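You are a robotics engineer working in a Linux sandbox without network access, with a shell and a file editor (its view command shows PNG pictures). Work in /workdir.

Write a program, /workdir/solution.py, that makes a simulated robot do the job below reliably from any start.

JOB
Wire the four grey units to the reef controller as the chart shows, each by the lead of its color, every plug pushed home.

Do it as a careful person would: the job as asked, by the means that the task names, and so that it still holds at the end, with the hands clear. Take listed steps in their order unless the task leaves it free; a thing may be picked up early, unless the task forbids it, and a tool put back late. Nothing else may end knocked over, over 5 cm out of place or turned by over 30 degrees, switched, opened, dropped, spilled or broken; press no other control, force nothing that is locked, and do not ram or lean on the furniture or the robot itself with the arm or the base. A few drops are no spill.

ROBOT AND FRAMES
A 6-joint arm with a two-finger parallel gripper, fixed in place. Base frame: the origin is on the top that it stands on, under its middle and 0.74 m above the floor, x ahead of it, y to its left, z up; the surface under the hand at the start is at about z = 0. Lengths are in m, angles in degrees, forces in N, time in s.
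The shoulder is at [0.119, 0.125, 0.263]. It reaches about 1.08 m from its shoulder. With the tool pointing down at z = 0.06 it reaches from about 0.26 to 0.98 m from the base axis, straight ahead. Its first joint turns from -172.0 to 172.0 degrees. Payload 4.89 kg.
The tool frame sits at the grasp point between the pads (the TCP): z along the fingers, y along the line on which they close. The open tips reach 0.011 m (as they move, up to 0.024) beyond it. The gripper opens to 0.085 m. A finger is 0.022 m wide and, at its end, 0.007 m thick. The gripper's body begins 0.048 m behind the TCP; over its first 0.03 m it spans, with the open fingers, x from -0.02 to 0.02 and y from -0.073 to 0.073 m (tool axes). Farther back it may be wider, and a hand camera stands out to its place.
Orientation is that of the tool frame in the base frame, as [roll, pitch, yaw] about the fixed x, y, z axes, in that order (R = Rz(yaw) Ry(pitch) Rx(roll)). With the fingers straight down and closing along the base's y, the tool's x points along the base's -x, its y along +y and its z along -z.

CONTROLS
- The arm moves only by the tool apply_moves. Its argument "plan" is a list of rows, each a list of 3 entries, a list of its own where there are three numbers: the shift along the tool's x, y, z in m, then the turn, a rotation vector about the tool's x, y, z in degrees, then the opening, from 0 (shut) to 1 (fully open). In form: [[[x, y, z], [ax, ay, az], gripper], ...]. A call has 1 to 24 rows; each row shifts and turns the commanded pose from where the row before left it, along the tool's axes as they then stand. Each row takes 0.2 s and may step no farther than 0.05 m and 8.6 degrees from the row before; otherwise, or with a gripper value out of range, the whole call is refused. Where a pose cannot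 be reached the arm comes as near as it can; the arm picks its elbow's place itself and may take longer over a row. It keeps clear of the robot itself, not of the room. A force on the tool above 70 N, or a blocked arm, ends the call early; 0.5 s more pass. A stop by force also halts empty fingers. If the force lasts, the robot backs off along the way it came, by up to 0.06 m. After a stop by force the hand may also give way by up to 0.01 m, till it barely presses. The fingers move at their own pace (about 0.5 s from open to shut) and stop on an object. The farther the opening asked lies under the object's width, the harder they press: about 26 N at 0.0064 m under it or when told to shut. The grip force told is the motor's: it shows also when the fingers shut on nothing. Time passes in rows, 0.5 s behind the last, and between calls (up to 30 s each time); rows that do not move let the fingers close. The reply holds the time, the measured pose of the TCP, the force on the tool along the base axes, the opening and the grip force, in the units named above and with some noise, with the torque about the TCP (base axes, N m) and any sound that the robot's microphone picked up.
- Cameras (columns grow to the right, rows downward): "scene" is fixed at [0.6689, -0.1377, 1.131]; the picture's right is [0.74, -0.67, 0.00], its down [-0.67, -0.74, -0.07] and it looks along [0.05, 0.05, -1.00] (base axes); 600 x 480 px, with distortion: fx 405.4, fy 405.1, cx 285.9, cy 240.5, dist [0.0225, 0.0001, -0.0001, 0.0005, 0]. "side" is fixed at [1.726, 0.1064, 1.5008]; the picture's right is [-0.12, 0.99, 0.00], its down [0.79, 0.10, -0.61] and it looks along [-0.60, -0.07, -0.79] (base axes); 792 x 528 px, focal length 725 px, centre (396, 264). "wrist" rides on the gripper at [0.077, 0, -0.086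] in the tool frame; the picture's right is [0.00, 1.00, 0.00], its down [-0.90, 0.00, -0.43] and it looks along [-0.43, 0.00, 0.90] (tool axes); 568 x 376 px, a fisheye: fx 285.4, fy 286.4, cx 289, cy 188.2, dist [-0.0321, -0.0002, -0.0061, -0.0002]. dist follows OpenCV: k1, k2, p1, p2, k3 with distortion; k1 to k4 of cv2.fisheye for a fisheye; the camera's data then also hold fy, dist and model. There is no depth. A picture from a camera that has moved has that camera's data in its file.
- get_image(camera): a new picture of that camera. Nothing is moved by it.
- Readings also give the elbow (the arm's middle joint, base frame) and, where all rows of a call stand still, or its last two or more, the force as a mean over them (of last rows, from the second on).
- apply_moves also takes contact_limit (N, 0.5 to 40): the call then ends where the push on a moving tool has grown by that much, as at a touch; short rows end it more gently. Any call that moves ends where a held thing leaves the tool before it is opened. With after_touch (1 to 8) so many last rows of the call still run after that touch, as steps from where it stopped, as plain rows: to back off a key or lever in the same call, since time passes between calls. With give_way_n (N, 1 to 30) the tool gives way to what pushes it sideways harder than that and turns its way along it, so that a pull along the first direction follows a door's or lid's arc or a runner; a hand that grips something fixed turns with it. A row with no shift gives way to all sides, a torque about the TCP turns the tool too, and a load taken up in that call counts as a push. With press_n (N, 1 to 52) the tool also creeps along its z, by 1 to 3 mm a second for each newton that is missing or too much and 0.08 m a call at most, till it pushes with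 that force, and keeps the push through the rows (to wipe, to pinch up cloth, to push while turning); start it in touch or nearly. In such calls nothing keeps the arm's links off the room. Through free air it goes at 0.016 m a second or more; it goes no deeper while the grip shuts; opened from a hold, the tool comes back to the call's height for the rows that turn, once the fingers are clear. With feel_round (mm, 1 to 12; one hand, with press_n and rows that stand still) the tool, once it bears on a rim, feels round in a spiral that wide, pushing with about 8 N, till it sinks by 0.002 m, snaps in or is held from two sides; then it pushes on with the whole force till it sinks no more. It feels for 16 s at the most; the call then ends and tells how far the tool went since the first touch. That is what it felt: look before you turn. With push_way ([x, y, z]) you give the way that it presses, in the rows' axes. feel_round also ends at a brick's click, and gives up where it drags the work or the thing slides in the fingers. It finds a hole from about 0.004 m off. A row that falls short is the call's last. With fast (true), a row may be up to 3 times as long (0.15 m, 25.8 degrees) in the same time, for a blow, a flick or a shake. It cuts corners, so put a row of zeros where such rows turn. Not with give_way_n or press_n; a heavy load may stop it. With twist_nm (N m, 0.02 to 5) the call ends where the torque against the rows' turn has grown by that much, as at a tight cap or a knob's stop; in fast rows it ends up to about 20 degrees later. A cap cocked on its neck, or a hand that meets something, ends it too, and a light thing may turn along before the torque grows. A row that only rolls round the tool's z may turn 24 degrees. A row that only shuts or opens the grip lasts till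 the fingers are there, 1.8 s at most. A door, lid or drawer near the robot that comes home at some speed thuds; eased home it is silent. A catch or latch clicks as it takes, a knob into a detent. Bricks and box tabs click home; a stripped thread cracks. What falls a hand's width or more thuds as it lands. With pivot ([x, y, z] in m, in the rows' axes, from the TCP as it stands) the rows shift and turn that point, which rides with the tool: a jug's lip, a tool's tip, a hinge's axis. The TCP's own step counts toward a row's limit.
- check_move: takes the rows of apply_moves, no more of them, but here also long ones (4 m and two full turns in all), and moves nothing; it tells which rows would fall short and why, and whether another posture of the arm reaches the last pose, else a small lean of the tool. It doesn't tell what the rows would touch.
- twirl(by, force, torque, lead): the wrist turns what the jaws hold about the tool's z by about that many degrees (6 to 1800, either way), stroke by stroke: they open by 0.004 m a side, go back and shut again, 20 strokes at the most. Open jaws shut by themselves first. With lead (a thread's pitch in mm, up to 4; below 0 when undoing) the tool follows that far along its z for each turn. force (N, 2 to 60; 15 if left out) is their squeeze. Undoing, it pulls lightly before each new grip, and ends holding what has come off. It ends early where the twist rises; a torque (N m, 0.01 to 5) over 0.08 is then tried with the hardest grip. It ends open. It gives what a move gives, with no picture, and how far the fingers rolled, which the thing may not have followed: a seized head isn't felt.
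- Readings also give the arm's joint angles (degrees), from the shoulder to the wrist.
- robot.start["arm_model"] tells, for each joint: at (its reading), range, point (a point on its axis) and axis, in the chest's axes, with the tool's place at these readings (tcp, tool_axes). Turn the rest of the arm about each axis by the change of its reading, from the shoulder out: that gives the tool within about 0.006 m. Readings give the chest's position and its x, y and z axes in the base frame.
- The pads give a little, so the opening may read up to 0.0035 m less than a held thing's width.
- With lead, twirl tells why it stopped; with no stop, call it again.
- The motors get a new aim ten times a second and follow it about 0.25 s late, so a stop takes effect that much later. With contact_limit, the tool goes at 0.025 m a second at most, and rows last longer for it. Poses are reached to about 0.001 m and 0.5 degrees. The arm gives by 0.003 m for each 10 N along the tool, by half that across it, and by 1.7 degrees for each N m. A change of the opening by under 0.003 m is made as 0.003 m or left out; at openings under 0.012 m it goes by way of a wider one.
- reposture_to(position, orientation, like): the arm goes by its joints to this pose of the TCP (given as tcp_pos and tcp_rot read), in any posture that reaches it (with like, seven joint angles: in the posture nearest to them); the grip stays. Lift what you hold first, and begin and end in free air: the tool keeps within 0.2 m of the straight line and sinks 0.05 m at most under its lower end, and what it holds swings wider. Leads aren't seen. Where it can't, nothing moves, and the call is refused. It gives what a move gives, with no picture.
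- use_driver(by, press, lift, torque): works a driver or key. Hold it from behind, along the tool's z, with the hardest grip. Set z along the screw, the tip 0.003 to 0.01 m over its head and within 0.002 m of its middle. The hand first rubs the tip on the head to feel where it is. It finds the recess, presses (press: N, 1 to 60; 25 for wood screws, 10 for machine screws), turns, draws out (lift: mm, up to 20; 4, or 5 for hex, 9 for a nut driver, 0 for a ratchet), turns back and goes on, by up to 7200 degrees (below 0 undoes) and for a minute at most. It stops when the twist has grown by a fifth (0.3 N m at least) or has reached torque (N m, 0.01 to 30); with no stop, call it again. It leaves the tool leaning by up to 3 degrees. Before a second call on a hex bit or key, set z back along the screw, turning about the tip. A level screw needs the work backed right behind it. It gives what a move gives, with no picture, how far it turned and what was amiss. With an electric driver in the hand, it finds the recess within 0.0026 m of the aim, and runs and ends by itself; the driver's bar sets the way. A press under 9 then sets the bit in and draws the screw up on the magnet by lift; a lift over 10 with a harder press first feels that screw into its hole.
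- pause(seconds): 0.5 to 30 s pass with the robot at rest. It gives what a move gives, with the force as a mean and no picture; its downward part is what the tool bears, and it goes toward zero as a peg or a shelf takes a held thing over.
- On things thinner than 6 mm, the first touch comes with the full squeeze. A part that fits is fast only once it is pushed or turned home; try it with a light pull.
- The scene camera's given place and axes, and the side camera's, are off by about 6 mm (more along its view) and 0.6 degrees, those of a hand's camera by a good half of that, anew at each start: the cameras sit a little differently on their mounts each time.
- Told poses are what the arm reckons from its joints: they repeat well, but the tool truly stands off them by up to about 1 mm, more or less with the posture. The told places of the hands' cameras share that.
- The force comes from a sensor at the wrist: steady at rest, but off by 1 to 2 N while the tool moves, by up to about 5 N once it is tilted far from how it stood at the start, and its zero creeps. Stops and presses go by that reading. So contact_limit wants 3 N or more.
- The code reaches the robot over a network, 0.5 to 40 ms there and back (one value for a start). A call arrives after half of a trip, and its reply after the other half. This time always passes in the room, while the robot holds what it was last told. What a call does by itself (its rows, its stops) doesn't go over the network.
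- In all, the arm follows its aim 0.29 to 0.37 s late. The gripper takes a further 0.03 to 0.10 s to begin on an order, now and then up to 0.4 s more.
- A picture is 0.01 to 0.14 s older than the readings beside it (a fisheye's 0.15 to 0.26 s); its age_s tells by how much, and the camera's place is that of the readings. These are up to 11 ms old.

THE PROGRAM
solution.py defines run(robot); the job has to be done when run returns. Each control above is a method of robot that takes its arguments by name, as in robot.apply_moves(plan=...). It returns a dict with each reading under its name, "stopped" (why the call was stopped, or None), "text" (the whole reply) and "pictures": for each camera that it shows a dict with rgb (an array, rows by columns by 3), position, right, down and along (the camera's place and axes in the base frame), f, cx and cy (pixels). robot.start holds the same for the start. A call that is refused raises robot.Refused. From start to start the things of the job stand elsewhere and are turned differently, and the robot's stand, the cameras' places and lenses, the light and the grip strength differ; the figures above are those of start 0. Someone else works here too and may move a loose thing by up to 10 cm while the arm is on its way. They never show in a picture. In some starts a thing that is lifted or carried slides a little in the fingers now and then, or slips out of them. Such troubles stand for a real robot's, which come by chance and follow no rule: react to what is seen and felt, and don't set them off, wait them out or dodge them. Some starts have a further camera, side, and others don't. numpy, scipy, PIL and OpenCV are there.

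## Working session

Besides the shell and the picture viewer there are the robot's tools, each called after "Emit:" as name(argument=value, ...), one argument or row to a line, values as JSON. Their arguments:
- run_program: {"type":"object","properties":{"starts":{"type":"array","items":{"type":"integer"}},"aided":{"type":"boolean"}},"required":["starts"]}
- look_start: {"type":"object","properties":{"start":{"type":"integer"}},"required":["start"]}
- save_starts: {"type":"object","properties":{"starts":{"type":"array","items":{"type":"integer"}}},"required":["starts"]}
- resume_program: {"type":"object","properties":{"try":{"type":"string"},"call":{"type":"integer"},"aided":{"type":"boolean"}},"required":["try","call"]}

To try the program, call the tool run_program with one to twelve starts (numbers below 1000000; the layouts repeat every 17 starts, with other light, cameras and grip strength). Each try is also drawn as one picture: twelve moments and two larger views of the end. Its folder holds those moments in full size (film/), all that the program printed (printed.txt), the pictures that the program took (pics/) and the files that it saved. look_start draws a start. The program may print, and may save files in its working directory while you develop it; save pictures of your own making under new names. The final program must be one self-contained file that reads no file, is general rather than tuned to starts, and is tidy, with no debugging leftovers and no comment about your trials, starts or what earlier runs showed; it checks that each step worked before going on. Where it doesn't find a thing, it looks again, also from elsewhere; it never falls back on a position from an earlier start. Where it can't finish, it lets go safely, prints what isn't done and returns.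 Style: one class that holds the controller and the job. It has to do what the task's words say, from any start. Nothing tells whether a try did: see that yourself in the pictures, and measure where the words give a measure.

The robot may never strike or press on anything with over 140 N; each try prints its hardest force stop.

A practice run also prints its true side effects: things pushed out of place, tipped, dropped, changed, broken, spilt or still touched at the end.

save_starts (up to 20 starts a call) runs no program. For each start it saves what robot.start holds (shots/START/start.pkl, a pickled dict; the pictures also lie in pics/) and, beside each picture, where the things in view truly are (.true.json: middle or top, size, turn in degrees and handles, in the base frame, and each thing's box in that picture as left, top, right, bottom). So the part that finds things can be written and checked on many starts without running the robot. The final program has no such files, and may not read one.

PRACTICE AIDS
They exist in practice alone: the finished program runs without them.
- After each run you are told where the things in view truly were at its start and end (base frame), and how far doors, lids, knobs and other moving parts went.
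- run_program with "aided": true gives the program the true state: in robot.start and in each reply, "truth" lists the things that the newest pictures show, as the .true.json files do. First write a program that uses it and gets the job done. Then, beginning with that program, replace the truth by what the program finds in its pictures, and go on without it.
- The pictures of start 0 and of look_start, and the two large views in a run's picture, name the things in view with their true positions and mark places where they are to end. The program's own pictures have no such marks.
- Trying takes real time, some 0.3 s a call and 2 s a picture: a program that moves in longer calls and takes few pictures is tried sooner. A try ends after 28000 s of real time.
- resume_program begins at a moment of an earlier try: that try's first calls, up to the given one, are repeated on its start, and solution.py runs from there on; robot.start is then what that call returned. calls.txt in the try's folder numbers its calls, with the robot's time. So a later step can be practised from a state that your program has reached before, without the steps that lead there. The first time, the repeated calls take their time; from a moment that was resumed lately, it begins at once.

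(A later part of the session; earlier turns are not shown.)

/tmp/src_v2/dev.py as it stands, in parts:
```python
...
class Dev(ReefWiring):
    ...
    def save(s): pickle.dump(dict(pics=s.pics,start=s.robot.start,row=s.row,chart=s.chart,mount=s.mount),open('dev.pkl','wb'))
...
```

View /workdir/runs/039_start601851/film.png

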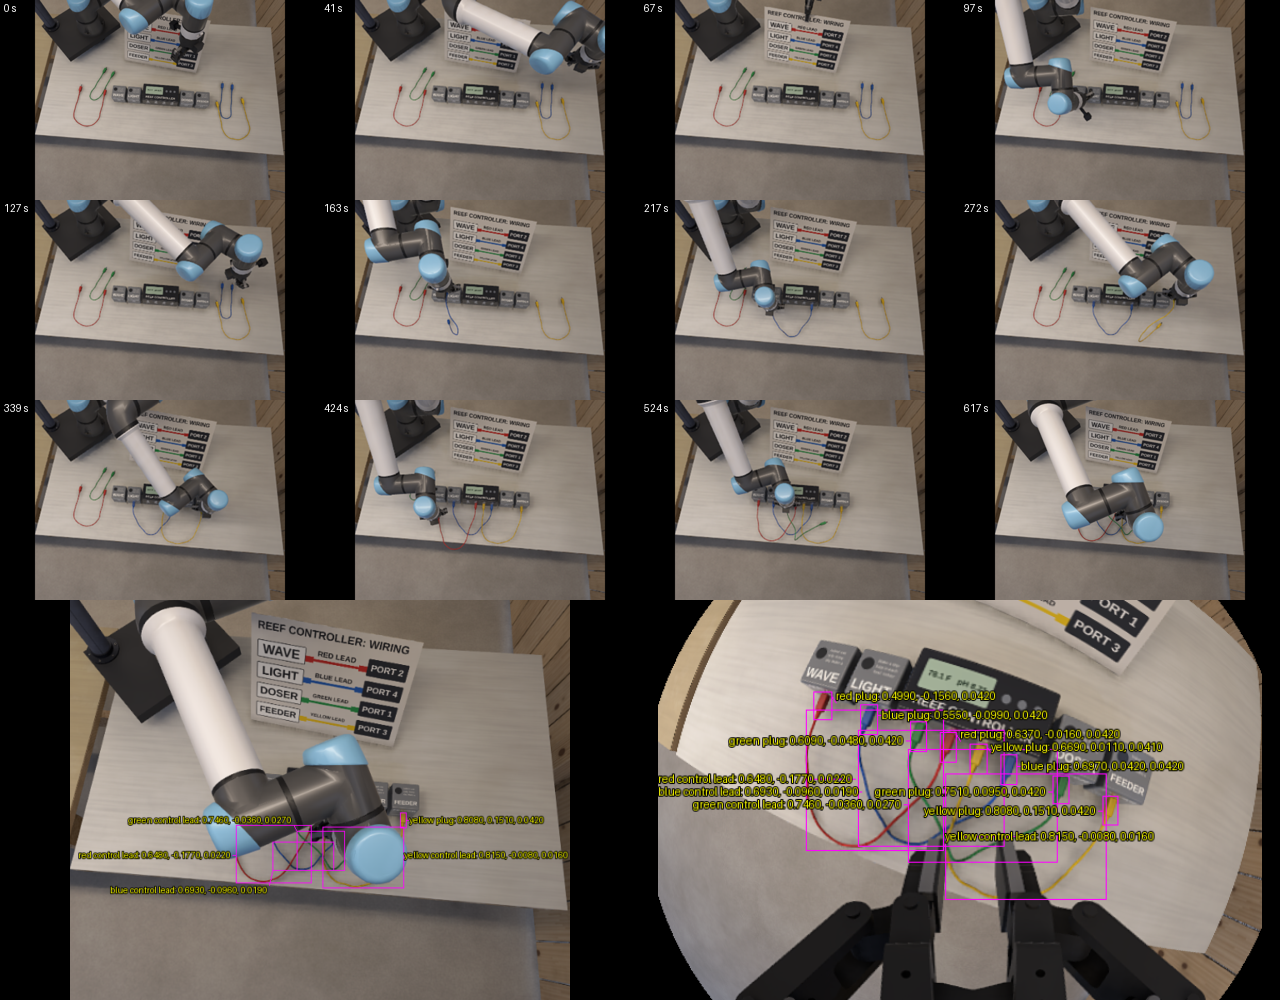

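```bash
cd /workdir && cat > chk039.py <<'E'
import numpy as np, glob
from PIL import Image
# red, blue, green, red, yellow, blue, green, yellow along the row
D={
601851:(45,[(0.499,-0.156),(0.555,-0.099),(0.609,-0.048),(0.637,-0.016),(0.669,0.011),(0.697,0.042),(0.751,0.095),(0.808,0.151)]),
903722:(45,[(0.428,-0.227),(0.484,-0.17),(0.539,-0.118),(0.567,-0.088),(0.599,-0.06),(0.626,-0.028),(0.681,0.024),(0.737,0.08)]),
774271:(135,[(0.722,-0.067),(0.665,-0.011),(0.614,0.044),(0.582,0.072),(0.554,0.103),(0.524,0.132),(0.471,0.186),(0.415,0.243)]),
708550:(90,[(0.462,-0.558),(0.462,-0.478),(0.466,-0.403),(0.463,-0.361),(0.466,-0.319),(0.462,-0.277),(0.465,-0.202),(0.465,-0.122)]),
48357:(45,[(0.463,-0.192),(0.52,-0.135),(0.574,-0.083),(0.603,-0.053),(0.633,-0.024),(0.661,0.007),(0.716,0.058),(0.772,0.115)]),
665084:(90,[(0.462,-0.558),(0.462,-0.478),(0.464,-0.403),(0.463,-0.361),(0.465,-0.319),(0.462,-0.277),(0.465,-0.202),(0.465,-0.122)]),
443066:(45,[(0.428,-0.227),(0.484,-0.17),(0.538,-0.118),(0.567,-0.087),(0.599,-0.06),(0.626,-0.028),(0.681,0.023),(0.737,0.08)]),
506392:(45,[(0.427,-0.227),(0.484,-0.17),(0.539,-0.118),(0.566,-0.087),(0.599,-0.06),(0.626,-0.028),(0.681,0.023),(0.738,0.08)]),
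730249:(45,[(0.427,-0.227),(0.485,-0.17),(0.539,-0.119),(0.568,-0.088),(0.598,-0.059),(0.626,-0.028),(0.68,0.024),(0.737,0.08)]),
824940:(45,[(0.428,-0.086),(0.484,-0.029),(0.539,0.023),(0.567,0.054),(0.598,0.082),(0.626,0.114),(0.681,0.165),(0.737,0.222)]),
687513:(45,[(0.427,-0.226),(0.484,-0.17),(0.538,-0.118),(0.566,-0.087),(0.599,-0.06),(0.627,-0.029),(0.681,0.023),(0.738,0.08)]),
725956:(45,[(0.498,-0.156),(0.555,-0.099),(0.61,-0.048),(0.637,-0.016),(0.669,0.012),(0.697,0.043),(0.751,0.095),(0.808,0.151)]),
}
np.set_printoptions(precision=1,suppress=True,linewidth=160)
for k,(a,p) in D.items():
    p=np.array(p);a=np.radians(a);R=np.array([[np.cos(a),-np.sin(a)],[np.sin(a),np.cos(a)]])
    q=(p-p.mean(0))@R*1000
    print(k,'along',q[:,0],'depth',q[:,1])
ims=[]
for s in (601851,48357,824940):
    f=sorted(glob.glob(f'runs/039_start{s}/pics/*_wrist.png'))[-1]
    ims.append(Image.open(f).convert('RGB').crop((130,30,440,260)).resize((620,460),Image.LANCZOS))
o=Image.new('RGB',(1860,460))
for i,im in enumerate(ims):o.paste(im,(620*i,0))
o.save('chk039.png')
E
python chk039.py; for d in runs/039_*; do echo $d $(grep -ci "stopped" $d/calls.txt) $(grep -ci "thud" $d/calls.txt); done; head -5 runs/039_start601851/calls.txt; for d in runs/036_*; do echo "== $d"; cat $d/printed.txt; done; md5sum solution.py runs/039_start601851/solution.py; grep -nE "open\(|imwrite|\.save|truth|pickle|np\.load" solution.py
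```

```text
601851 along [-217.5 -137.6  -63.4  -20.9   20.8   62.5  138.2  218.1] depth [ 0.4  1.1 -1.   1.9 -1.7  0.4 -0.3 -1. ]
903722 along [-218.  -138.1  -62.4  -21.4   21.    62.8  138.4  217.6] depth [ 0.7  1.4 -0.7  0.7 -2.1  1.4 -0.7 -0.7]
774271 along [-218.1 -138.2  -63.2  -20.8   20.9   62.7  138.3  218.2] depth [ 0.8  1.5 -1.3  1.5 -0.6  0.1 -0.6 -1.3]
708550 along [-218. -138.  -63.  -21.   21.   63.  138.  218.] depth [ 1.9  1.9 -2.1  0.9 -2.1  1.9 -1.1 -1.1]
48357 along [-218.1 -137.4  -62.5  -20.8   20.9   62.7  137.6  217.5] depth [ 0.8  0.8 -0.6  0.1 -0.6  1.5 -1.3 -0.6]
665084 along [-218. -138.  -63.  -21.   21.   63.  138.  218.] depth [ 1.5  1.5 -0.5  0.5 -1.5  1.5 -1.5 -1.5]
443066 along [-217.9 -138.   -63.   -20.6   21.1   62.8  137.8  217.7] depth [ 0.6  1.3 -0.1  1.3 -2.2  1.3 -1.5 -0.8]
506392 along [-218.6 -138.   -62.3  -21.3   21.1   62.8  137.8  218.4] depth [ 1.3  1.3 -0.8  2.  -2.2  1.3 -1.5 -1.5]
730249 along [-218.6 -137.3  -63.   -20.6   21.1   62.8  137.8  217.7] depth [ 1.3  0.6 -1.5 -0.1 -0.8  1.3 -0.1 -0.8]
824940 along [-218.2 -138.3  -62.7  -20.9   20.8   63.2  138.2  218.1] depth [ 0.3  1.  -1.1  1.  -1.1  1.7 -1.1 -0.4]
687513 along [-217.9 -138.   -63.   -21.3   21.1   62.8  137.8  218.4] depth [ 2.   1.3 -0.1  2.  -2.2 -0.1 -1.5 -1.5]
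725956 along [-218.4 -137.8  -62.8  -21.1   21.3   63.   138.   217.9] depth [ 1.   1.  -1.9  1.7 -1.1  1.  -0.4 -1.1]
runs/039_start443066 0 0
runs/039_start48357 0 0
runs/039_start506392 0 0
runs/039_start601851 0 0
runs/039_start665084 0 0
runs/039_start687513 0 0
runs/039_start708550 0 0
runs/039_start725956 0 0
runs/039_start730249 0 0
runs/039_start774271 0 0
runs/039_start824940 0 0
runs/039_start903722 0 0
1 1.9 s apply_moves
2 6.0 s apply_moves
3 6.0 s get_image
4 10.2 s apply_moves
5 10.2 s get_image
== runs/036_start102717
== runs/036_start106564
Trying again: the fingers lean toward the housing, so the plug needs a new grip
Trying again: the red lead wasn't gripped
Trying again: the plug didn't go home
== runs/036_start159665
== runs/036_start209122
== runs/036_start339715
== runs/036_start499250
== runs/036_start531756
== runs/036_start572028
== runs/036_start685727
== runs/036_start703457
== runs/036_start885172
== runs/036_start897338
8ec1e5797e38217d8ccad1fec8e38197  solution.py
8ec1e5797e38217d8ccad1fec8e38197  runs/039_start601851/solution.py
```

View /workdir/chk039.png

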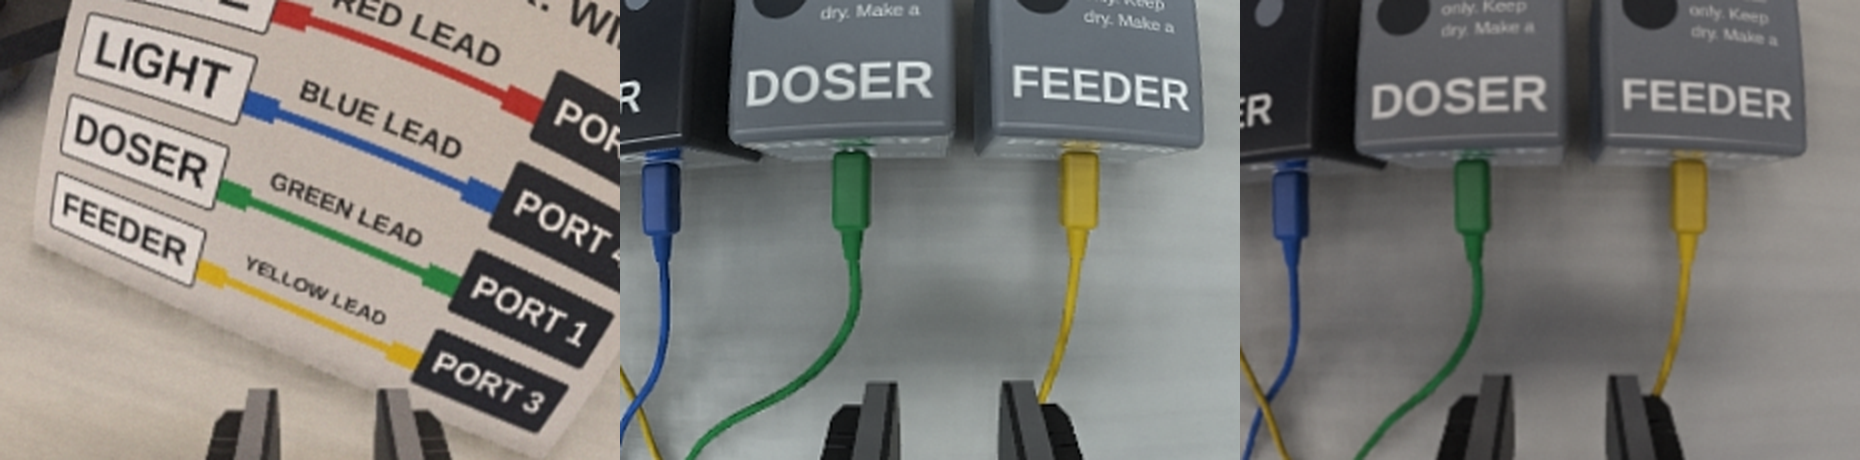

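View /workdir/runs/039_start601851/pics/367_wrist.png

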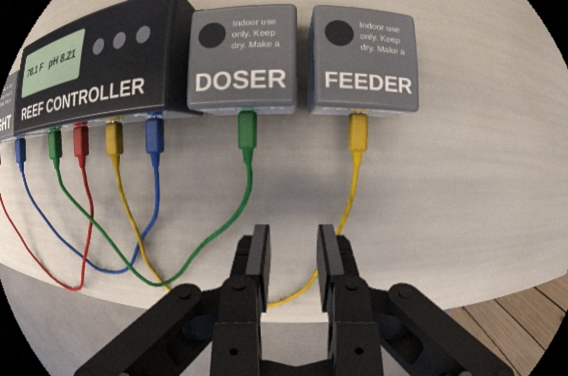

